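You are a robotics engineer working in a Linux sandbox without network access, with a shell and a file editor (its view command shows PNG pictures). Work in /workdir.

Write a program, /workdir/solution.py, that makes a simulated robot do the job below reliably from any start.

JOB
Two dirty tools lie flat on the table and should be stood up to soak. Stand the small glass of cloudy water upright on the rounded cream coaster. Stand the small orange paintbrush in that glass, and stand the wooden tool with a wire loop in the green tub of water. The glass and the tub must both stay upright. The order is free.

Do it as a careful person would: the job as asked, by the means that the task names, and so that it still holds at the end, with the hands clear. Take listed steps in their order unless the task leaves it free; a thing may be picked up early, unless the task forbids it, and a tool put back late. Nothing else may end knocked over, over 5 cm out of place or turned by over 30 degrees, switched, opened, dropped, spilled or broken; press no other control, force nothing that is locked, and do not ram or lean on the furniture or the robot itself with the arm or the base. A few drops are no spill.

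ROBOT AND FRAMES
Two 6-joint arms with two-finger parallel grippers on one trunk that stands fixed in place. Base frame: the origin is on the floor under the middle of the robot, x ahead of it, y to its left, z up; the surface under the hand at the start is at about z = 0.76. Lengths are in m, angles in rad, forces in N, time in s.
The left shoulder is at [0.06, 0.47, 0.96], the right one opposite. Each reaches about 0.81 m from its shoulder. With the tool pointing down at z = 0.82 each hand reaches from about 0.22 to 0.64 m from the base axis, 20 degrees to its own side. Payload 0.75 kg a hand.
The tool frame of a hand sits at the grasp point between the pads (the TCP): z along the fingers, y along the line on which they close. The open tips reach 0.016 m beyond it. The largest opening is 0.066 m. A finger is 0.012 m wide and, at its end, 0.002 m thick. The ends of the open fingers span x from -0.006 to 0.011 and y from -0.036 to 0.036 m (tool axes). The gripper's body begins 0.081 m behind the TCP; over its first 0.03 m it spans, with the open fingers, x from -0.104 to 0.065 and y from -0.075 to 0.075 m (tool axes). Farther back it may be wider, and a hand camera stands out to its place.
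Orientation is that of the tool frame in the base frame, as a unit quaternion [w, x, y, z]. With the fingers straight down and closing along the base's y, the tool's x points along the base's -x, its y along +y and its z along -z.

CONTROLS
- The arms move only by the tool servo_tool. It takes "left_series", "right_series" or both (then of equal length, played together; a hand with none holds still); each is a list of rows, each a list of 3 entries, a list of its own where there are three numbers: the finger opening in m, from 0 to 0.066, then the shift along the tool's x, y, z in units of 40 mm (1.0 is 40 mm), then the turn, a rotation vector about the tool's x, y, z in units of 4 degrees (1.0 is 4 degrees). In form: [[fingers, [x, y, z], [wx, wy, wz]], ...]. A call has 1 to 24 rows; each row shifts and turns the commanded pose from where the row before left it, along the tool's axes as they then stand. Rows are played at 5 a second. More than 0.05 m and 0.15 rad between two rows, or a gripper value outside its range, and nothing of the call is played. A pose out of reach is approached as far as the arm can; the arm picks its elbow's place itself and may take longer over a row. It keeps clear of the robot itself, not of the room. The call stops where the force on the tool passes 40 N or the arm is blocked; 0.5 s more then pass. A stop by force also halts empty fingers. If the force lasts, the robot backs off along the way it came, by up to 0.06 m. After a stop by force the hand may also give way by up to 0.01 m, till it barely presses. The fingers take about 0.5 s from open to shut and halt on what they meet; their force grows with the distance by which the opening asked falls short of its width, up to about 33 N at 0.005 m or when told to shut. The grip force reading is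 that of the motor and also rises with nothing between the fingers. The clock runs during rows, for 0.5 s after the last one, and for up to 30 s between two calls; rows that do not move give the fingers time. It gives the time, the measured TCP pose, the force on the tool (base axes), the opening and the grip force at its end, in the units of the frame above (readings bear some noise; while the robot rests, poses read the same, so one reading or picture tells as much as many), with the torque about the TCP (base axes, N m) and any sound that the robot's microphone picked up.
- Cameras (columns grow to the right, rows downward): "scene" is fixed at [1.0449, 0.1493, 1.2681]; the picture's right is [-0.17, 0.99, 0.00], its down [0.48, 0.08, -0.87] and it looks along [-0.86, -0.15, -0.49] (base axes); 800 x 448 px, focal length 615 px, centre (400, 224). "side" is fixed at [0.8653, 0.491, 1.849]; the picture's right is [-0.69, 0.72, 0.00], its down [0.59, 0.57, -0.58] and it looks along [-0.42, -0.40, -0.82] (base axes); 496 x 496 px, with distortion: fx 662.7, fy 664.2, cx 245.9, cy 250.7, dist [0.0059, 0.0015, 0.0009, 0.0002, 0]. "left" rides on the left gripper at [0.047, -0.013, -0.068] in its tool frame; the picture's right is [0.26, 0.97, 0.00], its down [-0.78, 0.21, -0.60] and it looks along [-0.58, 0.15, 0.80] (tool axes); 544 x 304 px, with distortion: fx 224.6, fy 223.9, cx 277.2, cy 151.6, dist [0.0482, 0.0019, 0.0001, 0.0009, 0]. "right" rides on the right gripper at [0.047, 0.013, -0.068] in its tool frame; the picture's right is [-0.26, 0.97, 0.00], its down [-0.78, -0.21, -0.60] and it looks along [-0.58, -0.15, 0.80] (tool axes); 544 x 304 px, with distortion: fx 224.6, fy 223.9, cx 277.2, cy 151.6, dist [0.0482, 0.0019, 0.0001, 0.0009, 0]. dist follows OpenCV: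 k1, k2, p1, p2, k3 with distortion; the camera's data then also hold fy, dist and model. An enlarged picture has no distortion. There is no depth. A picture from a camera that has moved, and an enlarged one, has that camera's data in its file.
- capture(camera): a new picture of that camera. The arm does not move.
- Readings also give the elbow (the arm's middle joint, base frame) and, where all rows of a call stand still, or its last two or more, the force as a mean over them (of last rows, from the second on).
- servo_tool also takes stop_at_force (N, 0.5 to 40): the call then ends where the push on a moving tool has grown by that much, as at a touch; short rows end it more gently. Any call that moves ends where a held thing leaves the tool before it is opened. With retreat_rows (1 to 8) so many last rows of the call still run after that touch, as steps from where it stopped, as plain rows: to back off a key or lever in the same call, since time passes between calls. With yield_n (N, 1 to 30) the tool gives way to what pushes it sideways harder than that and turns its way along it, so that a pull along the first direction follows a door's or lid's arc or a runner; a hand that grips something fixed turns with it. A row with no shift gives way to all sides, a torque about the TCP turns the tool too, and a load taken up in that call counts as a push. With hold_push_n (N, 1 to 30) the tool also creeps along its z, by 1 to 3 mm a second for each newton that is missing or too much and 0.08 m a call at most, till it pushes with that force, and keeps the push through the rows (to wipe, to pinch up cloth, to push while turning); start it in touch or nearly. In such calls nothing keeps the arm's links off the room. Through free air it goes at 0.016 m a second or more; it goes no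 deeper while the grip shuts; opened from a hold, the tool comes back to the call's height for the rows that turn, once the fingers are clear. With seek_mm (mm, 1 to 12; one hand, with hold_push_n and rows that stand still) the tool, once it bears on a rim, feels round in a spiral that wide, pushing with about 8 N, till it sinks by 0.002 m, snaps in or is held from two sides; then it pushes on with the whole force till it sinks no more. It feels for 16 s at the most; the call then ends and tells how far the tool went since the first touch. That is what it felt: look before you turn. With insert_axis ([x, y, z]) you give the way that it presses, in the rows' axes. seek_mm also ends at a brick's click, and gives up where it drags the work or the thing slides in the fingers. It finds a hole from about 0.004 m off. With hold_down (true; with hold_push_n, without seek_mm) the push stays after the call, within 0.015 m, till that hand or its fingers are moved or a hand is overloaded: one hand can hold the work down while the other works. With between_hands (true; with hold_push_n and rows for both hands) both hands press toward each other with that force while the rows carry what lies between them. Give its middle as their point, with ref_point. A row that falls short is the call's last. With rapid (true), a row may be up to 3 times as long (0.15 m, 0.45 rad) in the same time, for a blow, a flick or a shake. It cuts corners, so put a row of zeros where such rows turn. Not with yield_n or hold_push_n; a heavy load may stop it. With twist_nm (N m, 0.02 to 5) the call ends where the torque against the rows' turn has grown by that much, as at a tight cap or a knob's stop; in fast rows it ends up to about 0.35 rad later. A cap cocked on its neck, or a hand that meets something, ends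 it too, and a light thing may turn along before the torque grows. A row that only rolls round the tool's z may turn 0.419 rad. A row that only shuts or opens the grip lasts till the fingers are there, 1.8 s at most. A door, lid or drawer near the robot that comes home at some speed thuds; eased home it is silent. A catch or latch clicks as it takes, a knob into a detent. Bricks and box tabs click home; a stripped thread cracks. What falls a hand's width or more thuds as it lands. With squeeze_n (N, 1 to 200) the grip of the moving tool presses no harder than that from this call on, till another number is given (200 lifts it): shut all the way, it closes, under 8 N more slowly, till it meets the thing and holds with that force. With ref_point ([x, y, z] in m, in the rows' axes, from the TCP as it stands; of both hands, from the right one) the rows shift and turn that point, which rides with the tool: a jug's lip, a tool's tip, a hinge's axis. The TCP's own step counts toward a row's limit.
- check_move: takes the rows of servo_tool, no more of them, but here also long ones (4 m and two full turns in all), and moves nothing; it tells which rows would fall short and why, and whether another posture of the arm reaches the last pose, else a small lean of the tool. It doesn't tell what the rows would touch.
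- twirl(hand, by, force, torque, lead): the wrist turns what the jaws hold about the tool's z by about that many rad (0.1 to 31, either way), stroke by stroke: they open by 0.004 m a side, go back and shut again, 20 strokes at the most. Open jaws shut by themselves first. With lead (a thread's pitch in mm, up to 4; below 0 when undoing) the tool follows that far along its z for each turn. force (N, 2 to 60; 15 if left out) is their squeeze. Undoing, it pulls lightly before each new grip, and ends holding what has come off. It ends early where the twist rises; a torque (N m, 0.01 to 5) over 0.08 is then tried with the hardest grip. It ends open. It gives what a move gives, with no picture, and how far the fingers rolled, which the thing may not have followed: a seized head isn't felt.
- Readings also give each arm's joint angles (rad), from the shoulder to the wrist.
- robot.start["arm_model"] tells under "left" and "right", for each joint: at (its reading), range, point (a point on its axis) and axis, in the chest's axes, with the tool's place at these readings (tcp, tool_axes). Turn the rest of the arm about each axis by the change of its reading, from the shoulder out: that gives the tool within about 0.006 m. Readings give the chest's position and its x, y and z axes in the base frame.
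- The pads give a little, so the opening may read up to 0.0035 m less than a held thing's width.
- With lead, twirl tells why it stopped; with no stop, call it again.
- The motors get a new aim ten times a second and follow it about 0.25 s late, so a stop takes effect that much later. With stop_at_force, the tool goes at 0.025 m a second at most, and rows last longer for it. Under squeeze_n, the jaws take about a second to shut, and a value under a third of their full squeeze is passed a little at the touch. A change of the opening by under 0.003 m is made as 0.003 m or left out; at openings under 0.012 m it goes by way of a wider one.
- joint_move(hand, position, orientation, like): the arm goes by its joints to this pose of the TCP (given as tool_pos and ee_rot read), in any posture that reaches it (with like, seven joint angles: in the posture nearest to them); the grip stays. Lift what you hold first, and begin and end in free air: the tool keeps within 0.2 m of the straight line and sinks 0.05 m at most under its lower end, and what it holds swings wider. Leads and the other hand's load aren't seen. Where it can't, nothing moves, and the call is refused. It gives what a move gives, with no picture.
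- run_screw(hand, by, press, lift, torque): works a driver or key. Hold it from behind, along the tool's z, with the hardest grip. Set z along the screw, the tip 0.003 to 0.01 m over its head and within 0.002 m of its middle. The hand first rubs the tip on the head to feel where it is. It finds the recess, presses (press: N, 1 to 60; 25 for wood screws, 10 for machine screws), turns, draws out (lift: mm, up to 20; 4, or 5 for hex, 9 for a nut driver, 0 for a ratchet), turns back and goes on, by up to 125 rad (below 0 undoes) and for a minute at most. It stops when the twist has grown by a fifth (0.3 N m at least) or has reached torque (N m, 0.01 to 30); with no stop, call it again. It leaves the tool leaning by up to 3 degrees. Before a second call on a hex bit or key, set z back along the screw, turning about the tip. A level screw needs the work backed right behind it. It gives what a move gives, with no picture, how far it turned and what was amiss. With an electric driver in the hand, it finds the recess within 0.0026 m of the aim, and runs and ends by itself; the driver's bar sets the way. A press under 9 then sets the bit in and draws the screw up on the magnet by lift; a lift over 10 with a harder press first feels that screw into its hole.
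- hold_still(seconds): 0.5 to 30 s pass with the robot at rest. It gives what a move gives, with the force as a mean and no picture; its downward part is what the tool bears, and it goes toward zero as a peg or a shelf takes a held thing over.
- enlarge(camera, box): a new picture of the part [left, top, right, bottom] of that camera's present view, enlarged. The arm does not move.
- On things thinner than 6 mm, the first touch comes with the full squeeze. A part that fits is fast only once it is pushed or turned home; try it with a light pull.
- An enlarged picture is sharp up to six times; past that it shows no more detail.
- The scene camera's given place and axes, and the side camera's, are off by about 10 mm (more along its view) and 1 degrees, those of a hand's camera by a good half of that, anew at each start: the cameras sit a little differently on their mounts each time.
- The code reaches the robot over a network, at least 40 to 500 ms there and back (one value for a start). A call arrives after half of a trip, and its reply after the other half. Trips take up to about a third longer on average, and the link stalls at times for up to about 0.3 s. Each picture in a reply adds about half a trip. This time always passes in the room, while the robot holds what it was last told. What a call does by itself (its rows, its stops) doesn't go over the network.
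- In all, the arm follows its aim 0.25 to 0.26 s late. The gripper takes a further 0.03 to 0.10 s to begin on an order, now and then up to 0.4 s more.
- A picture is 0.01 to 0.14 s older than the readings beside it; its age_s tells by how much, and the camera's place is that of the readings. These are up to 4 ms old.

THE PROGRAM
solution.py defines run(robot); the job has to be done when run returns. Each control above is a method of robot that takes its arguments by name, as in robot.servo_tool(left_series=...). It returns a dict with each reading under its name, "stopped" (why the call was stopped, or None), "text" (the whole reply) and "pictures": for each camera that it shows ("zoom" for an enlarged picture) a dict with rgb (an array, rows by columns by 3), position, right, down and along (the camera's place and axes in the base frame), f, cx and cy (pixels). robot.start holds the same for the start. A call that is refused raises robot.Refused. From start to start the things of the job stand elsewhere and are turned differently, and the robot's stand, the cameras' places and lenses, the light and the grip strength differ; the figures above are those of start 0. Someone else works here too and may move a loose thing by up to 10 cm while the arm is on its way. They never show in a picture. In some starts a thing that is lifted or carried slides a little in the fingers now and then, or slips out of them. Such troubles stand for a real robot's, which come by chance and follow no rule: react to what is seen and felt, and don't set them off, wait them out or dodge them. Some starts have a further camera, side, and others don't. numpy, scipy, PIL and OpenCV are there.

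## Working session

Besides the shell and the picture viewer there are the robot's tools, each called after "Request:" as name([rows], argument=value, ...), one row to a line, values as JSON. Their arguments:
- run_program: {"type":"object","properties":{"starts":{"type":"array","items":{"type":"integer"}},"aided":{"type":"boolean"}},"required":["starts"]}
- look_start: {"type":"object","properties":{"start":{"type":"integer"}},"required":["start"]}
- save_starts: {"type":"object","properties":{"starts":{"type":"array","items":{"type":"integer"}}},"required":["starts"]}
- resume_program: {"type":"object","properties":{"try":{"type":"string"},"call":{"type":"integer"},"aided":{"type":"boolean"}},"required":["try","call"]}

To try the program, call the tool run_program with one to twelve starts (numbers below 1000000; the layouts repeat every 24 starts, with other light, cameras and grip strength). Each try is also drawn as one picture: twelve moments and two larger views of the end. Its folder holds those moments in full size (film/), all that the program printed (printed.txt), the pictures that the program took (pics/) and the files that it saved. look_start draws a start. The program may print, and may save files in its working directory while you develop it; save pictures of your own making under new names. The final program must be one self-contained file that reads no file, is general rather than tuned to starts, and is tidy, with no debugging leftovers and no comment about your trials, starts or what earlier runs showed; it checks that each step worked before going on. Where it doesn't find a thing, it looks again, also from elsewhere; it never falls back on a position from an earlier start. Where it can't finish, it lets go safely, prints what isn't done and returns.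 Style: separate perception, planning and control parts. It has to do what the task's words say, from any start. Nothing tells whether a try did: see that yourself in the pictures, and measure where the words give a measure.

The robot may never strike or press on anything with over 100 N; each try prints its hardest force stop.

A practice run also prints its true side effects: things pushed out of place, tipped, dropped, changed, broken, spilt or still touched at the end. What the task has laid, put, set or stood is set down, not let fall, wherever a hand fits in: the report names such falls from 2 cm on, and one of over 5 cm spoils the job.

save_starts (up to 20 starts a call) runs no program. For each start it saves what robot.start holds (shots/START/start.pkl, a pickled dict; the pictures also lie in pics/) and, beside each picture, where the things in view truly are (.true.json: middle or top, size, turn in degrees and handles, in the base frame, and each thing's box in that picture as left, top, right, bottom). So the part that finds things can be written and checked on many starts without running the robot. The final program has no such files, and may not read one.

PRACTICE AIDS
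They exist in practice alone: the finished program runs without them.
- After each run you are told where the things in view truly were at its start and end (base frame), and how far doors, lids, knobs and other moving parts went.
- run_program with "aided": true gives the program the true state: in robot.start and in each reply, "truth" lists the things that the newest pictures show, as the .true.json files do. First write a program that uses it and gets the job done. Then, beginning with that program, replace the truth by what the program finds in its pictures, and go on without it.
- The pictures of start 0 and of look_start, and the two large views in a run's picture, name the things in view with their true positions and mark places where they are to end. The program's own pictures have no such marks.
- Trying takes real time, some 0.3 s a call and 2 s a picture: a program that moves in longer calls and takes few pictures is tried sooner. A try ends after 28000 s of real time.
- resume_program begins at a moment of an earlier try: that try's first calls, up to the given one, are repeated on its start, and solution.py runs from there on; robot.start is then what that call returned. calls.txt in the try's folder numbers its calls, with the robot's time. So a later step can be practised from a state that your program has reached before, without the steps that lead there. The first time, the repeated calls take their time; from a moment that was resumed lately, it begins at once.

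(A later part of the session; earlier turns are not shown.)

Request:
run_program(starts=[294,295,296,297,298,299,300,301,302,303,304,305])

```text
start 294: the program ran to its end; ended at 364 s after 357 calls; force stops 0; side effects: none; picture: runs/056_start294/film.png
truly, at the start (base frame, m): small glass middle [0.452, -0.099, 0.785], turned -57.0 degrees; round clay coaster middle [0.386, 0.111, 0.764], turned -177.0 degrees; small paintbrush middle [0.423, -0.17, 0.762], turned -10.0 degrees; wire loop tool middle [0.303, -0.01, 0.766], turned 90.0 degrees; clay reclaim tub middle [0.518, 0.137, 0.793], turned -39.0 degrees; clear plastic film middle [0.338, 0.251, 0.773], its own corners [[0.254, 0.321, 0.76], [0.241, 0.201, 0.76], [0.422, 0.181, 0.76], [0.436, 0.298, 0.76]], 99% lying open; clear parts tray middle [0.336, 0.245, 0.769], turned -90.0 degrees; instruction leaflet middle [0.327, 0.239, 0.76], its own corners [[0.238, 0.297, 0.76], [0.258, 0.159, 0.76], [0.416, 0.182, 0.76], [0.396, 0.32, 0.76]], 100% lying open; lid middle [0.622, 0.259, 0.88], turned -96.0 degrees; vitamin bottle middle [0.622, 0.259, 0.823], turned -96.0 degrees; used paper towel middle [0.294, 0.447, 0.765], its own corners [[0.246, 0.478, 0.763], [0.291, 0.39, 0.765], [0.342, 0.416, 0.763], [0.297, 0.504, 0.764]], 100% lying open; clay mould tube middle [0.471, 0.445, 0.784], turned -90.0 degrees; used paper towel middle [0.284, 0.471, 0.77], its own corners [[0.239, 0.533, 0.769], [0.302, 0.395, 0.768], [0.329, 0.409, 0.771], [0.266, 0.547, 0.771]], 90% lying open
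truly, at the end (base frame, m): small glass middle [0.388, 0.112, 0.793], turned -88.0 degrees; round clay coaster middle [0.386, 0.111, 0.764], turned -177.0 degrees; small paintbrush middle [0.388, 0.122, 0.81], turned -94.0 degrees; wire loop tool middle [0.524, 0.119, 0.813], turned 104.0 degrees; clay reclaim tub middle [0.518, 0.137, 0.793], turned -39.0 degrees; wheel speed dial middle [0.362, 0.531, 0.799], turned to 0.0 degrees (shut 0.0, open 180.0); wheel head middle [0.358, 0.596, 0.841], turned -90.0 degrees; used paper towel middle [0.294, 0.447, 0.765], its own corners [[0.246, 0.478, 0.763], [0.291, 0.39, 0.765], [0.342, 0.416, 0.763], [0.297, 0.504, 0.764]], 100% lying open; used paper towel middle [0.284, 0.471, 0.77], its own corners [[0.239, 0.533, 0.769], [0.302, 0.395, 0.768], [0.329, 0.409, 0.771], [0.266, 0.547, 0.771]], 90% lying open; cardboard box middle [0.376, 0.536, 0.801], turned -71.0 degrees; splash pan middle [0.358, 0.596, 0.827], turned -79.0 degrees; clay mould tube middle [0.471, 0.445, 0.784], turned -90.0 degrees; clear plastic film middle [0.338, 0.251, 0.773], its own corners [[0.254, 0.321, 0.76], [0.241, 0.201, 0.76], [0.422, 0.181, 0.76], [0.436, 0.298, 0.76]], 99% lying open; vase shaping guide middle [0.316, 0.517, 0.767], turned -90.0 degrees; clear parts tray middle [0.336, 0.245, 0.769], turned -90.0 degrees; bowl shaping guide middle [0.331, 0.532, 0.767], turned -90.0 degrees
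truly, parts that move: wheel speed dial turns from 0 (shut) to 180 (open) degrees: 0 at the start, 0 to 0 on the way, 0 at the end; wheel spindle turns from 0 (shut) to 360 (open) degrees: -0 at the start, -0 to -0 on the way, -0 at the end
Trying again: the paintbrush cannot be taken as planned where it now is.

start 295: the program ran to its end; ended at 440 s after 429 calls; force stops 0; side effects: none; picture: runs/056_start295/film.png
truly, at the start (base frame, m): small glass middle [0.476, -0.057, 0.785], turned 23.0 degrees; round clay coaster middle [0.34, 0.099, 0.764], turned 97.0 degrees; small paintbrush middle [0.431, -0.168, 0.762], turned 32.0 degrees; wire loop tool middle [0.247, -0.09, 0.766], turned 103.0 degrees; clay reclaim tub middle [0.555, 0.087, 0.793], turned 68.0 degrees; clear plastic film middle [0.338, 0.251, 0.773], its own corners [[0.254, 0.321, 0.76], [0.241, 0.201, 0.76], [0.422, 0.181, 0.76], [0.436, 0.298, 0.76]], 99% lying open; clear parts tray middle [0.336, 0.245, 0.769], turned -90.0 degrees; instruction leaflet middle [0.327, 0.239, 0.76], its own corners [[0.238, 0.297, 0.76], [0.258, 0.159, 0.76], [0.416, 0.182, 0.76], [0.396, 0.32, 0.76]], 100% lying open; lid middle [0.622, 0.259, 0.88], turned -96.0 degrees; vitamin bottle middle [0.622, 0.259, 0.823], turned -96.0 degrees; used paper towel middle [0.294, 0.447, 0.765], its own corners [[0.246, 0.478, 0.763], [0.291, 0.39, 0.765], [0.342, 0.416, 0.763], [0.297, 0.504, 0.764]], 100% lying open; clay mould tube middle [0.471, 0.445, 0.784], turned -90.0 degrees; used paper towel middle [0.284, 0.471, 0.77], its own corners [[0.239, 0.533, 0.769], [0.302, 0.395, 0.768], [0.329, 0.409, 0.771], [0.266, 0.547, 0.771]], 90% lying open
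truly, at the end (base frame, m): small glass middle [0.342, 0.099, 0.793], turned 23.0 degrees; round clay coaster middle [0.34, 0.099, 0.764], turned 97.0 degrees; small paintbrush middle [0.34, 0.109, 0.81], turned -77.0 degrees; wire loop tool middle [0.555, 0.067, 0.813], turned 99.0 degrees; clay reclaim tub middle [0.555, 0.087, 0.793], turned 68.0 degrees; wheel speed dial middle [0.362, 0.531, 0.799], turned to 0.0 degrees (shut 0.0, open 180.0); used paper towel middle [0.294, 0.447, 0.765], its own corners [[0.246, 0.478, 0.763], [0.291, 0.39, 0.765], [0.342, 0.416, 0.763], [0.297, 0.504, 0.764]], 100% lying open; wheel head middle [0.358, 0.596, 0.841], turned -90.0 degrees; used paper towel middle [0.284, 0.471, 0.77], its own corners [[0.239, 0.533, 0.769], [0.302, 0.395, 0.768], [0.329, 0.409, 0.771], [0.266, 0.547, 0.771]], 90% lying open; cardboard box middle [0.376, 0.536, 0.801], turned -71.0 degrees; clear plastic film middle [0.338, 0.251, 0.773], its own corners [[0.254, 0.321, 0.76], [0.241, 0.201, 0.76], [0.422, 0.181, 0.76], [0.436, 0.298, 0.76]], 99% lying open; clay mould tube middle [0.471, 0.445, 0.784], turned -90.0 degrees; splash pan middle [0.358, 0.596, 0.827], turned -79.0 degrees; vase shaping guide middle [0.316, 0.517, 0.767], turned -90.0 degrees; clear parts tray middle [0.336, 0.245, 0.769], turned -90.0 degrees; bowl shaping guide middle [0.331, 0.532, 0.767], turned -90.0 degrees
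truly, parts that move: wheel speed dial turns from 0 (shut) to 180 (open) degrees: 0 at the start, 0 to 0 on the way, 0 at the end; tea light carton lid turns from 0 (shut) to 170 (open) degrees: -0 at the start, -0 to -0 on the way, -0 at the end
Trying again: the wire loop tool cannot be taken as planned where it now is.

start 296: the program ran to its end; ended at 433 s after 387 calls; force stops 0; side effects: none; picture: runs/056_start296/film.png
truly, at the start (base frame, m): small glass middle [0.536, -0.139, 0.785], turned -151.0 degrees; round clay coaster middle [0.398, 0.067, 0.764], turned -78.0 degrees; small paintbrush middle [0.447, -0.07, 0.762], turned -109.0 degrees; wire loop tool middle [0.301, -0.165, 0.766], turned 178.0 degrees; clay reclaim tub middle [0.543, 0.09, 0.793], turned -163.0 degrees; clear plastic film middle [0.388, 0.201, 0.773], its own corners [[0.304, 0.271, 0.76], [0.291, 0.151, 0.76], [0.472, 0.131, 0.76], [0.486, 0.248, 0.76]], 99% lying open; clear parts tray middle [0.386, 0.195, 0.769], turned -90.0 degrees; instruction leaflet middle [0.377, 0.189, 0.76], its own corners [[0.288, 0.247, 0.76], [0.308, 0.109, 0.76], [0.466, 0.132, 0.76], [0.446, 0.27, 0.76]], 100% lying open; used paper towel middle [0.344, 0.397, 0.765], its own corners [[0.296, 0.428, 0.763], [0.341, 0.34, 0.765], [0.392, 0.366, 0.763], [0.347, 0.454, 0.764]], 100% lying open; lid middle [0.672, 0.209, 0.88], turned -96.0 degrees; used paper towel middle [0.334, 0.421, 0.77], its own corners [[0.289, 0.483, 0.769], [0.352, 0.345, 0.768], [0.379, 0.359, 0.771], [0.316, 0.497, 0.771]], 90% lying open; vitamin bottle middle [0.672, 0.209, 0.823], turned -96.0 degrees; vase shaping guide middle [0.366, 0.467, 0.767], turned -90.0 degrees; wheel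 speed dial middle [0.412, 0.481, 0.799], turned to 0.0 degrees (shut 0.0, open 180.0); cardboard box middle [0.426, 0.486, 0.801], turned -71.0 degrees; bowl shaping guide middle [0.381, 0.482, 0.767], turned -90.0 degrees
truly, at the end (base frame, m): small glass middle [0.397, 0.07, 0.793], turned -151.0 degrees; round clay coaster middle [0.398, 0.067, 0.764], turned -78.0 degrees; small paintbrush middle [0.394, 0.08, 0.81], turned -78.0 degrees; wire loop tool middle [0.547, 0.07, 0.814], turned 104.0 degrees; clay reclaim tub middle [0.543, 0.09, 0.793], turned -164.0 degrees; wheel head middle [0.408, 0.546, 0.841], turned -90.0 degrees; wheel spindle middle [0.408, 0.546, 0.832], turned to -0.0 degrees (shut 0.0, open 360.0); used paper towel middle [0.334, 0.421, 0.77], its own corners [[0.289, 0.483, 0.769], [0.352, 0.345, 0.768], [0.379, 0.359, 0.771], [0.316, 0.497, 0.771]], 90% lying open; wheel speed dial middle [0.412, 0.481, 0.799], turned to 0.0 degrees (shut 0.0, open 180.0); used paper towel middle [0.344, 0.397, 0.765], its own corners [[0.296, 0.428, 0.763], [0.341, 0.34, 0.765], [0.392, 0.366, 0.763], [0.347, 0.454, 0.764]], 100% lying open; splash pan middle [0.408, 0.546, 0.827], turned -79.0 degrees; cardboard box middle [0.426, 0.486, 0.801], turned -71.0 degrees; vase shaping guide middle [0.366, 0.467, 0.767], turned -90.0 degrees; bowl shaping guide middle [0.381, 0.482, 0.767], turned -90.0 degrees; mini pottery wheel middle [0.408, 0.546, 0.796], turned -79.0 degrees; smeared foil scrap middle [0.291, 0.529, 0.764], its own corners [[0.269, 0.557, 0.763], [0.275, 0.497, 0.763], [0.313, 0.501, 0.763], [0.307, 0.561, 0.763]], 100% lying open
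truly, parts that move: wheel speed dial turns from 0 (shut) to 180 (open) degrees: 0 at the start, 0 to 0 on the way, 0 at the end; wheel spindle turns from 0 (shut) to 360 (open) degrees: -0 at the start, -0 to -0 on the way, -0 at the end

start 297: the program ran to its end; ended at 457 s after 323 calls; force stops 0; side effects: none; picture: runs/056_start297/film.png
truly, at the start (base frame, m): small glass middle [0.548, -0.192, 0.785], turned -98.0 degrees; round clay coaster middle [0.328, -0.02, 0.764], turned -117.0 degrees; small paintbrush middle [0.498, -0.269, 0.762], turned 59.0 degrees; wire loop tool middle [0.316, -0.309, 0.766], turned 5.0 degrees; clay reclaim tub middle [0.556, 0.056, 0.793], turned -19.0 degrees; clear plastic film middle [0.388, 0.101, 0.773], its own corners [[0.304, 0.171, 0.76], [0.291, 0.051, 0.76], [0.472, 0.031, 0.76], [0.486, 0.148, 0.76]], 99% lying open; clear parts tray middle [0.386, 0.095, 0.769], turned -90.0 degrees; instruction leaflet middle [0.377, 0.089, 0.76], its own corners [[0.288, 0.147, 0.76], [0.308, 0.009, 0.76], [0.466, 0.032, 0.76], [0.446, 0.17, 0.76]], 100% lying open; lid middle [0.672, 0.109, 0.88], turned -96.0 degrees; used paper towel middle [0.344, 0.297, 0.765], its own corners [[0.296, 0.328, 0.763], [0.341, 0.24, 0.765], [0.392, 0.266, 0.763], [0.347, 0.354, 0.764]], 100% lying open; used paper towel middle [0.334, 0.321, 0.77], its own corners [[0.289, 0.383, 0.769], [0.352, 0.245, 0.768], [0.379, 0.259, 0.771], [0.316, 0.397, 0.771]], 90% lying open; vitamin bottle middle [0.672, 0.109, 0.823], turned -96.0 degrees; clay mould tube middle [0.521, 0.295, 0.784], turned -90.0 degrees; wheel speed dial middle [0.412, 0.381, 0.799], turned to 0.0 degrees (shut 0.0, open 180.0);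 vase shaping guide middle [0.366, 0.367, 0.767], turned -90.0 degrees; cardboard box middle [0.426, 0.386, 0.801], turned -71.0 degrees
truly, at the end (base frame, m): small glass middle [0.331, -0.017, 0.793], turned -100.0 degrees; round clay coaster middle [0.328, -0.02, 0.764], turned -117.0 degrees; small paintbrush middle [0.328, -0.007, 0.81], turned -77.0 degrees; wire loop tool middle [0.565, 0.074, 0.814], turned -120.0 degrees; clay reclaim tub middle [0.556, 0.056, 0.793], turned -19.0 degrees; wheel head middle [0.408, 0.446, 0.841], turned -90.0 degrees; wheel spindle middle [0.408, 0.446, 0.832], turned to -0.0 degrees (shut 0.0, open 360.0); splash pan middle [0.408, 0.446, 0.827], turned -79.0 degrees; wheel speed dial middle [0.412, 0.381, 0.799], turned to 0.0 degrees (shut 0.0, open 180.0); mini pottery wheel middle [0.408, 0.446, 0.796], turned -79.0 degrees; cardboard box middle [0.426, 0.386, 0.801], turned -71.0 degrees; vase shaping guide middle [0.366, 0.367, 0.767], turned -90.0 degrees; bowl shaping guide middle [0.381, 0.382, 0.767], turned -90.0 degrees; used paper towel middle [0.334, 0.321, 0.77], its own corners [[0.289, 0.383, 0.769], [0.352, 0.245, 0.768], [0.379, 0.259, 0.771], [0.316, 0.397, 0.771]], 90% lying open; clay comb middle [0.34, 0.444, 0.764], turned -90.0 degrees; smeared foil scrap middle [0.291, 0.429, 0.764], its own corners [[0.269, 0.457, 0.763], [0.275, 0.397, 0.763], [0.313, 0.401, 0.763], [0.307, 0.461, 0.763]], 100% lying open
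truly, parts that move: wheel speed dial turns from 0 (shut) to 180 (open) degrees: 0 at the start, 0 to 0 on the way, 0 at the end; wheel spindle turns from 0 (shut) to 360 (open) degrees: -0 at the start, -0 to -0 on the way, -0 at the end

start 298: the program ran to its end; ended at 382 s after 312 calls; force stops 0; side effects: none; picture: runs/056_start298/film.png
truly, at the start (base frame, m): small glass middle [0.468, 0.017, 0.785], turned 50.0 degrees; round clay coaster middle [0.352, -0.001, 0.764], turned 115.0 degrees; small paintbrush middle [0.376, -0.086, 0.762], turned -2.0 degrees; wire loop tool middle [0.23, -0.112, 0.766], turned -94.0 degrees; clay reclaim tub middle [0.57, 0.117, 0.793], turned 114.0 degrees; clear plastic film middle [0.338, 0.251, 0.773], its own corners [[0.254, 0.321, 0.76], [0.241, 0.201, 0.76], [0.422, 0.181, 0.76], [0.436, 0.298, 0.76]], 99% lying open; clear parts tray middle [0.336, 0.245, 0.769], turned -90.0 degrees; instruction leaflet middle [0.327, 0.239, 0.76], its own corners [[0.238, 0.297, 0.76], [0.258, 0.159, 0.76], [0.416, 0.182, 0.76], [0.396, 0.32, 0.76]], 100% lying open; lid middle [0.622, 0.259, 0.88], turned -96.0 degrees
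truly, at the end (base frame, m): small glass middle [0.353, -0.003, 0.793], turned 50.0 degrees; round clay coaster middle [0.352, -0.001, 0.764], turned 115.0 degrees; small paintbrush middle [0.348, 0.006, 0.81], turned -61.0 degrees; wire loop tool middle [0.58, 0.1, 0.813], turned 112.0 degrees; clay reclaim tub middle [0.57, 0.117, 0.793], turned 114.0 degrees; wheel speed dial middle [0.362, 0.531, 0.799], turned to 0.0 degrees (shut 0.0, open 180.0); wheel head middle [0.358, 0.596, 0.841], turned -90.0 degrees; used paper towel middle [0.294, 0.447, 0.765], its own corners [[0.246, 0.477, 0.763], [0.292, 0.39, 0.765], [0.342, 0.416, 0.763], [0.297, 0.504, 0.764]], 100% lying open; used paper towel middle [0.285, 0.471, 0.77], its own corners [[0.24, 0.533, 0.769], [0.302, 0.395, 0.768], [0.329, 0.409, 0.771], [0.267, 0.547, 0.771]], 90% lying open; cardboard box middle [0.376, 0.536, 0.801], turned -71.0 degrees; clear plastic film middle [0.338, 0.251, 0.773], its own corners [[0.254, 0.321, 0.76], [0.241, 0.201, 0.76], [0.422, 0.181, 0.76], [0.436, 0.298, 0.76]], 99% lying open; splash pan middle [0.358, 0.596, 0.827], turned -79.0 degrees; vase shaping guide middle [0.316, 0.517, 0.767], turned -90.0 degrees; clear parts tray middle [0.336, 0.245, 0.769], turned -90.0 degrees; bowl shaping guide middle [0.331, 0.531, 0.767], turned -90.0 degrees; instruction leaflet middle [0.327, 0.239, 0.76], its own corners [[0.238, 0.297, 0.76], [0.258, 0.159, 0.76], [0.416, 0.182, 0.76], [0.396, 0.32, 0.76]], 100% lying open
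truly, parts that move: wheel speed dial turns from 0 (shut) to 180 (open) degrees: 0 at the start, 0 to 0 on the way, 0 at the end; tea light carton lid turns from 0 (shut) to 170 (open) degrees: -0 at the start, -0 to -0 on the way, -0 at the end

start 299: the program ran to its end; ended at 424 s after 394 calls; force stops 0; side effects: none; picture: runs/056_start299/film.png
truly, at the start (base frame, m): small glass middle [0.402, 0.047, 0.785], turned 15.0 degrees; round clay coaster middle [0.229, 0.0, 0.764], turned -85.0 degrees; small paintbrush middle [0.525, -0.154, 0.762], turned -158.0 degrees; wire loop tool middle [0.446, -0.114, 0.766], turned 89.0 degrees; clay reclaim tub middle [0.51, 0.075, 0.793], turned -109.0 degrees; clear plastic film middle [0.338, 0.251, 0.773], its own corners [[0.254, 0.321, 0.76], [0.241, 0.201, 0.76], [0.422, 0.181, 0.76], [0.436, 0.298, 0.76]], 99% lying open; clear parts tray middle [0.336, 0.245, 0.769], turned -90.0 degrees; instruction leaflet middle [0.327, 0.239, 0.76], its own corners [[0.238, 0.297, 0.76], [0.258, 0.159, 0.76], [0.416, 0.182, 0.76], [0.396, 0.32, 0.76]], 100% lying open; lid middle [0.622, 0.259, 0.88], turned -96.0 degrees
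truly, at the end (base frame, m): small glass middle [0.226, 0.0, 0.793], turned -27.0 degrees; round clay coaster middle [0.229, 0.0, 0.764], turned -85.0 degrees; small paintbrush middle [0.236, 0.0, 0.81], turned 180.0 degrees; wire loop tool middle [0.528, 0.084, 0.814], turned -152.0 degrees; clay reclaim tub middle [0.51, 0.075, 0.793], turned -109.0 degrees; wheel speed dial middle [0.362, 0.531, 0.799], turned to 0.0 degrees (shut 0.0, open 180.0); wheel head middle [0.358, 0.596, 0.841], turned -90.0 degrees; used paper towel middle [0.294, 0.447, 0.765], its own corners [[0.246, 0.478, 0.763], [0.291, 0.39, 0.765], [0.342, 0.416, 0.763], [0.297, 0.504, 0.764]], 100% lying open; used paper towel middle [0.284, 0.471, 0.77], its own corners [[0.239, 0.533, 0.769], [0.302, 0.395, 0.768], [0.329, 0.409, 0.771], [0.266, 0.547, 0.771]], 90% lying open; cardboard box middle [0.376, 0.536, 0.801], turned -71.0 degrees; clear plastic film middle [0.338, 0.251, 0.773], its own corners [[0.254, 0.321, 0.76], [0.241, 0.201, 0.76], [0.422, 0.181, 0.76], [0.436, 0.298, 0.76]], 99% lying open; splash pan middle [0.358, 0.596, 0.827], turned -79.0 degrees; vase shaping guide middle [0.316, 0.517, 0.767], turned -90.0 degrees; clear parts tray middle [0.336, 0.245, 0.769], turned -90.0 degrees; bowl shaping guide middle [0.331, 0.532, 0.767], turned -90.0 degrees; instruction leaflet middle [0.327, 0.239, 0.76], its own corners [[0.238, 0.297, 0.76], [0.258, 0.159, 0.76], [0.416, 0.182, 0.76], [0.396, 0.32, 0.76]], 100% lying open
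truly, parts that move: wheel speed dial turns from 0 (shut) to 180 (open) degrees: 0 at the start, 0 to 0 on the way, 0 at the end

start 300: the program ran to its end; ended at 537 s after 513 calls; force stops 0; side effects: none; picture: runs/056_start300/film.png
truly, at the start (base frame, m): small glass middle [0.587, -0.118, 0.785], turned -62.0 degrees; round clay coaster middle [0.418, 0.069, 0.764], turned 150.0 degrees; small paintbrush middle [0.46, -0.045, 0.762], turned -81.0 degrees; wire loop tool middle [0.311, -0.036, 0.766], turned -163.0 degrees; clay reclaim tub middle [0.638, 0.101, 0.793], turned 91.0 degrees; clear plastic film middle [0.388, 0.201, 0.773], its own corners [[0.304, 0.271, 0.76], [0.291, 0.151, 0.76], [0.472, 0.131, 0.76], [0.486, 0.248, 0.76]], 99% lying open; clear parts tray middle [0.386, 0.195, 0.769], turned -90.0 degrees; instruction leaflet middle [0.377, 0.189, 0.76], its own corners [[0.288, 0.247, 0.76], [0.308, 0.109, 0.76], [0.466, 0.132, 0.76], [0.446, 0.27, 0.76]], 100% lying open; used paper towel middle [0.344, 0.397, 0.765], its own corners [[0.296, 0.428, 0.763], [0.341, 0.34, 0.765], [0.392, 0.366, 0.763], [0.347, 0.454, 0.764]], 100% lying open; used paper towel middle [0.334, 0.421, 0.77], its own corners [[0.289, 0.483, 0.769], [0.352, 0.345, 0.768], [0.379, 0.359, 0.771], [0.316, 0.497, 0.771]], 90% lying open; lid middle [0.672, 0.209, 0.88], turned -96.0 degrees; wheel speed dial middle [0.412, 0.481, 0.799], turned to 0.0 degrees (shut 0.0, open 180.0); vase shaping guide middle [0.366, 0.467, 0.767], turned -90.0 degrees; vitamin bottle middle [0.672, 0.209, 0.823], turned -96.0 degrees; cardboard box middle [0.426, 0.486, 0.801], turned -71.0 degrees; bowl shaping guide middle [0.381, 0.482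, 0.767], turned -90.0 degrees
truly, at the end (base frame, m): small glass middle [0.421, 0.069, 0.793], turned -44.0 degrees; round clay coaster middle [0.418, 0.069, 0.764], turned 150.0 degrees; small paintbrush middle [0.43, 0.075, 0.81], turned -151.0 degrees; wire loop tool middle [0.658, 0.096, 0.814], turned 166.0 degrees; clay reclaim tub middle [0.638, 0.101, 0.793], turned 91.0 degrees; wheel head middle [0.408, 0.546, 0.841], turned -90.0 degrees; wheel speed dial middle [0.412, 0.481, 0.799], turned to 0.0 degrees (shut 0.0, open 180.0); wheel spindle middle [0.408, 0.546, 0.832], turned to -0.0 degrees (shut 0.0, open 360.0); used paper towel middle [0.334, 0.421, 0.77], its own corners [[0.289, 0.483, 0.769], [0.352, 0.345, 0.768], [0.379, 0.359, 0.771], [0.316, 0.497, 0.771]], 90% lying open; splash pan middle [0.408, 0.546, 0.827], turned -79.0 degrees; used paper towel middle [0.344, 0.397, 0.765], its own corners [[0.296, 0.428, 0.763], [0.341, 0.34, 0.765], [0.392, 0.366, 0.763], [0.347, 0.454, 0.764]], 100% lying open; cardboard box middle [0.426, 0.486, 0.801], turned -71.0 degrees; vase shaping guide middle [0.366, 0.467, 0.767], turned -90.0 degrees; bowl shaping guide middle [0.381, 0.482, 0.767], turned -90.0 degrees; mini pottery wheel middle [0.408, 0.546, 0.796], turned -79.0 degrees; smeared foil scrap middle [0.291, 0.529, 0.764], its own corners [[0.269, 0.557, 0.763], [0.275, 0.497, 0.763], [0.313, 0.501, 0.763], [0.307, 0.561, 0.763]], 100% lying open
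truly, parts that move: wheel speed dial turns from 0 (shut) to 180 (open) degrees: 0 at the start, 0 to 0 on the way, 0 at the end; wheel spindle turns from 0 (shut) to 360 (open) degrees: -0 at the start, -0 to -0 on the way, -0 at the end; tea light carton lid turns from 0 (shut) to 170 (open) degrees: -0 at the start, -0 to -0 on the way, -0 at the end
Trying again: the left arm stopped: stopped in row 11 (left hand): the held thing left the tool; the commanded pose is now the measured one.
Trying again: the left arm stopped: stopped in row 10 (left hand): the held thing left the tool; the commanded pose is now the measured one.

start 301: the program ran to its end; ended at 428 s after 382 calls; force stops 0; side effects: none; picture: runs/056_start301/film.png
truly, at the start (base frame, m): small glass middle [0.493, -0.026, 0.785], turned 134.0 degrees; round clay coaster middle [0.316, 0.063, 0.764], turned -4.0 degrees; small paintbrush middle [0.475, -0.177, 0.762], turned -45.0 degrees; wire loop tool middle [0.366, -0.044, 0.766], turned -150.0 degrees; clay reclaim tub middle [0.543, 0.098, 0.793], turned -140.0 degrees; clear plastic film middle [0.338, 0.251, 0.773], its own corners [[0.254, 0.321, 0.76], [0.241, 0.201, 0.76], [0.422, 0.181, 0.76], [0.436, 0.298, 0.76]], 99% lying open; clear parts tray middle [0.336, 0.245, 0.769], turned -90.0 degrees; instruction leaflet middle [0.327, 0.239, 0.76], its own corners [[0.238, 0.297, 0.76], [0.258, 0.159, 0.76], [0.416, 0.182, 0.76], [0.396, 0.32, 0.76]], 100% lying open; lid middle [0.622, 0.259, 0.88], turned -96.0 degrees; vitamin bottle middle [0.622, 0.259, 0.823], turned -96.0 degrees; used paper towel middle [0.294, 0.447, 0.765], its own corners [[0.246, 0.477, 0.763], [0.292, 0.39, 0.765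], [0.342, 0.416, 0.763], [0.297, 0.504, 0.764]], 100% lying open; used paper towel middle [0.285, 0.471, 0.77], its own corners [[0.24, 0.533, 0.769], [0.302, 0.395, 0.768], [0.329, 0.409, 0.771], [0.267, 0.547, 0.771]], 90% lying open
truly, at the end (base frame, m): small glass middle [0.313, 0.065, 0.793], turned 134.0 degrees; round clay coaster middle [0.316, 0.063, 0.764], turned -4.0 degrees; small paintbrush middle [0.321, 0.071, 0.81], turned -150.0 degrees; wire loop tool middle [0.552, 0.08, 0.814], turned 123.0 degrees; clay reclaim tub middle [0.543, 0.098, 0.793], turned -140.0 degrees; used paper towel middle [0.294, 0.447, 0.765], its own corners [[0.246, 0.477, 0.763], [0.292, 0.39, 0.765], [0.342, 0.416, 0.763], [0.297, 0.504, 0.764]], 100% lying open; wheel head middle [0.358, 0.596, 0.841], turned -90.0 degrees; used paper towel middle [0.285, 0.471, 0.77], its own corners [[0.24, 0.533, 0.769], [0.302, 0.395, 0.768], [0.329, 0.409, 0.771], [0.267, 0.547, 0.771]], 90% lying open; clear plastic film middle [0.338, 0.251, 0.773], its own corners [[0.254, 0.321, 0.76], [0.241, 0.201, 0.76], [0.422, 0.181, 0.76], [0.436, 0.298, 0.76]], 99% lying open; cardboard box middle [0.376, 0.536, 0.801], turned -71.0 degrees; splash pan middle [0.358, 0.596, 0.827], turned -79.0 degrees; vase shaping guide middle [0.316, 0.517, 0.767], turned -90.0 degrees; clear parts tray middle [0.336, 0.245, 0.769], turned -90.0 degrees; bowl shaping guide middle [0.331, 0.531, 0.767], turned -90.0 degrees; instruction leaflet middle [0.327, 0.239, 0.76], its own corners [[0.238, 0.297, 0.76], [0.258, 0.159, 0.76], [0.416, 0.182, 0.76], [0.396, 0.32, 0.76]], 100% lying open; torn foil strip middle [0.544, 0.512, 0.832], turned -90.0 degrees

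start 302: the program ran to its end; ended at 323 s after 320 calls; force stops 0; side effects: none; picture: runs/056_start302/film.png
truly, at the start (base frame, m): small glass middle [0.544, -0.002, 0.785], turned -2.0 degrees; round clay coaster middle [0.308, 0.146, 0.764], turned 154.0 degrees; small paintbrush middle [0.526, -0.121, 0.762], turned 34.0 degrees; wire loop tool middle [0.291, -0.072, 0.766], turned 155.0 degrees; clay reclaim tub middle [0.482, 0.166, 0.793], turned -24.0 degrees; clear plastic film middle [0.338, 0.301, 0.773], its own corners [[0.254, 0.371, 0.76], [0.241, 0.251, 0.76], [0.422, 0.231, 0.76], [0.436, 0.348, 0.76]], 99% lying open; clear parts tray middle [0.336, 0.295, 0.769], turned -90.0 degrees; instruction leaflet middle [0.327, 0.289, 0.76], its own corners [[0.238, 0.347, 0.76], [0.258, 0.209, 0.76], [0.416, 0.232, 0.76], [0.396, 0.37, 0.76]], 100% lying open; lid middle [0.622, 0.309, 0.88], turned -96.0 degrees; vitamin bottle middle [0.622, 0.309, 0.823], turned -96.0 degrees
truly, at the end (base frame, m): small glass middle [0.311, 0.143, 0.793], turned 42.0 degrees; round clay coaster middle [0.308, 0.146, 0.764], turned 154.0 degrees; small paintbrush middle [0.311, 0.153, 0.81], turned -78.0 degrees; wire loop tool middle [0.498, 0.177, 0.813], turned -155.0 degrees; clay reclaim tub middle [0.482, 0.166, 0.793], turned -24.0 degrees; clear plastic film middle [0.338, 0.301, 0.773], its own corners [[0.254, 0.371, 0.76], [0.241, 0.251, 0.76], [0.422, 0.231, 0.76], [0.436, 0.348, 0.76]], 99% lying open; clear parts tray middle [0.336, 0.295, 0.769], turned -90.0 degrees; instruction leaflet middle [0.327, 0.289, 0.76], its own corners [[0.238, 0.347, 0.76], [0.258, 0.209, 0.76], [0.416, 0.232, 0.76], [0.396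, 0.37, 0.76]], 100% lying open; used paper towel middle [0.294, 0.497, 0.765], its own corners [[0.246, 0.528, 0.763], [0.291, 0.44, 0.765], [0.342, 0.466, 0.763], [0.297, 0.554, 0.764]], 100% lying open; used paper towel middle [0.284, 0.521, 0.77], its own corners [[0.239, 0.583, 0.769], [0.302, 0.445, 0.768], [0.329, 0.459, 0.771], [0.266, 0.597, 0.771]], 90% lying open; wheel speed dial middle [0.362, 0.581, 0.799], turned to 0.0 degrees (shut 0.0, open 180.0); lid middle [0.622, 0.309, 0.88], turned -96.0 degrees; cardboard box middle [0.376, 0.586, 0.801], turned -71.0 degrees; wheel head middle [0.358, 0.646, 0.841], turned -90.0 degrees; vase shaping guide middle [0.316, 0.567, 0.767], turned -90.0 degrees; splash pan middle [0.358, 0.646, 0.827], turned -79.0 degrees
truly, parts that move: wheel speed dial turns from 0 (shut) to 180 (open) degrees: 0 at the start, 0 to 0 on the way, 0 at the end; tea light carton lid turns from 0 (shut) to 170 (open) degrees: -0 at the start, -0 to -0 on the way, -0 at the end

start 303: the program ran to its end; ended at 515 s after 428 calls; force stops 0; side effects: none; picture: runs/056_start303/film.png
truly, at the start (base frame, m): small glass middle [0.53, 0.002, 0.785], turned -121.0 degrees; round clay coaster middle [0.297, -0.087, 0.764], turned 25.0 degrees; small paintbrush middle [0.593, -0.126, 0.762], turned 28.0 degrees; wire loop tool middle [0.454, -0.149, 0.766], turned -9.0 degrees; clay reclaim tub middle [0.563, 0.171, 0.793], turned 84.0 degrees; clear plastic film middle [0.388, 0.201, 0.773], its own corners [[0.304, 0.271, 0.76], [0.291, 0.151, 0.76], [0.472, 0.131, 0.76], [0.486, 0.248, 0.76]], 99% lying open; clear parts tray middle [0.386, 0.195, 0.769], turned -90.0 degrees; instruction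 leaflet middle [0.377, 0.189, 0.76], its own corners [[0.288, 0.247, 0.76], [0.308, 0.109, 0.76], [0.466, 0.132, 0.76], [0.446, 0.27, 0.76]], 100% lying open
truly, at the end (base frame, m): small glass middle [0.297, -0.087, 0.793], turned -165.0 degrees; round clay coaster middle [0.297, -0.087, 0.764], turned 25.0 degrees; small paintbrush middle [0.305, -0.094, 0.81], turned 137.0 degrees; wire loop tool middle [0.568, 0.152, 0.813], turned 114.0 degrees; clay reclaim tub middle [0.563, 0.171, 0.793], turned 84.0 degrees; wheel head middle [0.408, 0.546, 0.841], turned -90.0 degrees; wheel speed dial middle [0.412, 0.481, 0.799], turned to 0.0 degrees (shut 0.0, open 180.0); used paper towel middle [0.334, 0.421, 0.77], its own corners [[0.289, 0.483, 0.769], [0.352, 0.345, 0.768], [0.379, 0.359, 0.771], [0.316, 0.497, 0.771]], 90% lying open; used paper towel middle [0.344, 0.397, 0.765], its own corners [[0.296, 0.428, 0.763], [0.341, 0.34, 0.765], [0.392, 0.366, 0.763], [0.347, 0.454, 0.764]], 100% lying open; splash pan middle [0.408, 0.546, 0.827], turned -79.0 degrees; cardboard box middle [0.426, 0.486, 0.801], turned -71.0 degrees; vase shaping guide middle [0.366, 0.467, 0.767], turned -90.0 degrees; bowl shaping guide middle [0.381, 0.482, 0.767], turned -90.0 degrees; mini pottery wheel middle [0.408, 0.546, 0.796], turned -79.0 degrees; smeared foil scrap middle [0.291, 0.529, 0.764], its own corners [[0.269, 0.557, 0.763], [0.275, 0.497, 0.763], [0.313, 0.501, 0.763], [0.307, 0.561, 0.763]], 100% lying open; clay comb middle [0.34, 0.544, 0.764], turned -90.0 degrees
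truly, parts that move: wheel speed dial turns from 0 (shut) to 180 (open) degrees: 0 at the start, 0 to 0 on the way, 0 at the end
Trying again: the right arm stopped: stopped in row 9 (right hand): the held thing left the tool; the commanded pose is now the measured one.

start 304: the program ran to its end; ended at 360 s after 305 calls; force stops 0; side effects: none; picture: runs/056_start304/film.png
truly, at the start (base frame, m): small glass middle [0.556, 0.051, 0.785], turned 86.0 degrees; round clay coaster middle [0.345, -0.04, 0.764], turned 39.0 degrees; small paintbrush middle [0.43, -0.002, 0.762], turned 79.0 degrees; wire loop tool middle [0.233, 0.003, 0.766], turned 117.0 degrees; clay reclaim tub middle [0.497, 0.156, 0.793], turned -68.0 degrees; clear plastic film middle [0.338, 0.251, 0.773], its own corners [[0.254, 0.321, 0.76], [0.241, 0.201, 0.76], [0.422, 0.181, 0.76], [0.436, 0.298, 0.76]], 99% lying open; clear parts tray middle [0.336, 0.245, 0.769], turned -90.0 degrees; instruction leaflet middle [0.327, 0.239, 0.76], its own corners [[0.238, 0.297, 0.76], [0.258, 0.159, 0.76], [0.416, 0.182, 0.76], [0.396, 0.32, 0.76]], 100% lying open; lid middle [0.622, 0.259, 0.88], turned -96.0 degrees; vitamin bottle middle [0.622, 0.259, 0.823], turned -96.0 degrees; used paper towel middle [0.294, 0.447, 0.765], its own corners [[0.246, 0.478, 0.763], [0.291, 0.39, 0.765], [0.342, 0.416, 0.763], [0.297, 0.504, 0.764]], 100% lying open; used paper towel middle [0.284, 0.471, 0.77], its own corners [[0.239, 0.533, 0.769], [0.302, 0.395, 0.768], [0.329, 0.409, 0.771], [0.266, 0.547, 0.771]], 90% lying open
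truly, at the end (base frame, m): small glass middle [0.34, -0.04, 0.793], turned 85.0 degrees; round clay coaster middle [0.345, -0.04, 0.764], turned 39.0 degrees; small paintbrush middle [0.334, -0.032, 0.81], turned -60.0 degrees; wire loop tool middle [0.497, 0.135, 0.814], turned 89.0 degrees; clay reclaim tub middle [0.497, 0.156, 0.793], turned -68.0 degrees; wheel head middle [0.358, 0.596, 0.841], turned -90.0 degrees; wheel speed dial middle [0.362, 0.531, 0.799], turned to 0.0 degrees (shut 0.0, open 180.0); used paper towel middle [0.294, 0.447, 0.765], its own corners [[0.246, 0.478, 0.763], [0.291, 0.39, 0.765], [0.342, 0.416, 0.763], [0.297, 0.504, 0.764]], 100% lying open; used paper towel middle [0.284, 0.471, 0.77], its own corners [[0.239, 0.533, 0.769], [0.302, 0.395, 0.768], [0.329, 0.409, 0.771], [0.266, 0.547, 0.771]], 90% lying open; cardboard box middle [0.376, 0.536, 0.801], turned -71.0 degrees; splash pan middle [0.358, 0.596, 0.827], turned -79.0 degrees; clear plastic film middle [0.338, 0.251, 0.773], its own corners [[0.254, 0.321, 0.76], [0.241, 0.201, 0.76], [0.422, 0.181, 0.76], [0.436, 0.298, 0.76]], 99% lying open; vase shaping guide middle [0.316, 0.517, 0.767], turned -90.0 degrees; bowl shaping guide middle [0.331, 0.532, 0.767], turned -90.0 degrees; clear parts tray middle [0.336, 0.245, 0.769], turned -90.0 degrees; instruction leaflet middle [0.327, 0.239, 0.76], its own corners [[0.238, 0.297, 0.76], [0.258, 0.159, 0.76], [0.416, 0.182, 0.76], [0.396, 0.32, 0.76]], 100% lying open
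truly, parts that move: wheel speed dial turns from 0 (shut) to 180 (open) degrees: 0 at the start, 0 to 0 on the way, 0 at the end; wheel spindle turns from 0 (shut) to 360 (open) degrees: -0 at the start, -0 to -0 on the way, -0 at the end

start 305: the program ran to its end; ended at 542 s after 495 calls; force stops 0; side effects: none; picture: runs/056_start305/film.png
truly, at the start (base frame, m): small glass middle [0.622, -0.121, 0.785], turned -141.0 degrees; round clay coaster middle [0.329, -0.055, 0.764], turned -112.0 degrees; small paintbrush middle [0.517, -0.132, 0.762], turned -115.0 degrees; wire loop tool middle [0.514, -0.261, 0.766], turned -86.0 degrees; clay reclaim tub middle [0.557, 0.116, 0.793], turned 65.0 degrees; clear plastic film middle [0.388, 0.101, 0.773], its own corners [[0.304, 0.171, 0.76], [0.291, 0.051, 0.76], [0.472, 0.031, 0.76], [0.486, 0.148, 0.76]], 99% lying open; clear parts tray middle [0.386, 0.095, 0.769], turned -90.0 degrees; instruction leaflet middle [0.377, 0.089, 0.76], its own corners [[0.288, 0.147, 0.76], [0.308, 0.009, 0.76], [0.466, 0.032, 0.76], [0.446, 0.17, 0.76]], 100% lying open; used paper towel middle [0.344, 0.297, 0.765], its own corners [[0.296, 0.328, 0.763], [0.341, 0.24, 0.765], [0.392, 0.266, 0.763], [0.347, 0.354, 0.764]], 100% lying open; lid middle [0.672, 0.109, 0.88], turned -96.0 degrees; used paper towel middle [0.334, 0.321, 0.77], its own corners [[0.289, 0.383, 0.769], [0.352, 0.245, 0.768], [0.379, 0.259, 0.771], [0.316, 0.397, 0.771]], 90% lying open; clay mould tube middle [0.521, 0.295, 0.784], turned -90.0 degrees; wheel speed dial middle [0.412, 0.381, 0.799], turned to 0.0 degrees (shut 0.0, open 180.0); vitamin bottle middle [0.672, 0.109, 0.823], turned -96.0 degrees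; vase shaping guide middle [0.366, 0.367, 0.767], turned -90.0 degrees; cardboard box middle [0.426, 0.386, 0.801], turned -71.0 degrees
truly, at the end (base frame, m): small glass middle [0.33, -0.052, 0.793], turned -159.0 degrees; round clay coaster middle [0.329, -0.055, 0.764], turned -112.0 degrees; small paintbrush middle [0.34, -0.053, 0.81], turned 177.0 degrees; wire loop tool middle [0.562, 0.096, 0.815], turned 103.0 degrees; clay reclaim tub middle [0.557, 0.116, 0.793], turned 65.0 degrees; wheel head middle [0.408, 0.446, 0.841], turned -90.0 degrees; splash pan middle [0.408, 0.446, 0.827], turned -79.0 degrees; wheel speed dial middle [0.412, 0.381, 0.799], turned to 0.0 degrees (shut 0.0, open 180.0); mini pottery wheel middle [0.408, 0.446, 0.796], turned -79.0 degrees; cardboard box middle [0.426, 0.386, 0.801], turned -71.0 degrees; vase shaping guide middle [0.366, 0.367, 0.767], turned -90.0 degrees; used paper towel middle [0.334, 0.321, 0.77], its own corners [[0.289, 0.383, 0.769], [0.352, 0.245, 0.768], [0.379, 0.259, 0.771], [0.316, 0.397, 0.771]], 90% lying open; bowl shaping guide middle [0.381, 0.382, 0.767], turned -90.0 degrees; clay comb middle [0.34, 0.444, 0.764], turned -90.0 degrees; smeared foil scrap middle [0.291, 0.429, 0.764], its own corners [[0.269, 0.457, 0.763], [0.275, 0.397, 0.763], [0.313, 0.401, 0.763], [0.307, 0.461, 0.763]], 100% lying open; used paper towel middle [0.344, 0.297, 0.765], its own corners [[0.296, 0.328, 0.763], [0.341, 0.24, 0.765], [0.392, 0.266, 0.763], [0.347, 0.354, 0.764]], 100% lying open
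truly, parts that move: wheel speed dial turns from 0 (shut) to 180 (open) degrees: 0 at the start, 0 to 0 on the way, 0 at the end
Trying again: the paintbrush cannot be taken as planned where it now is.
```

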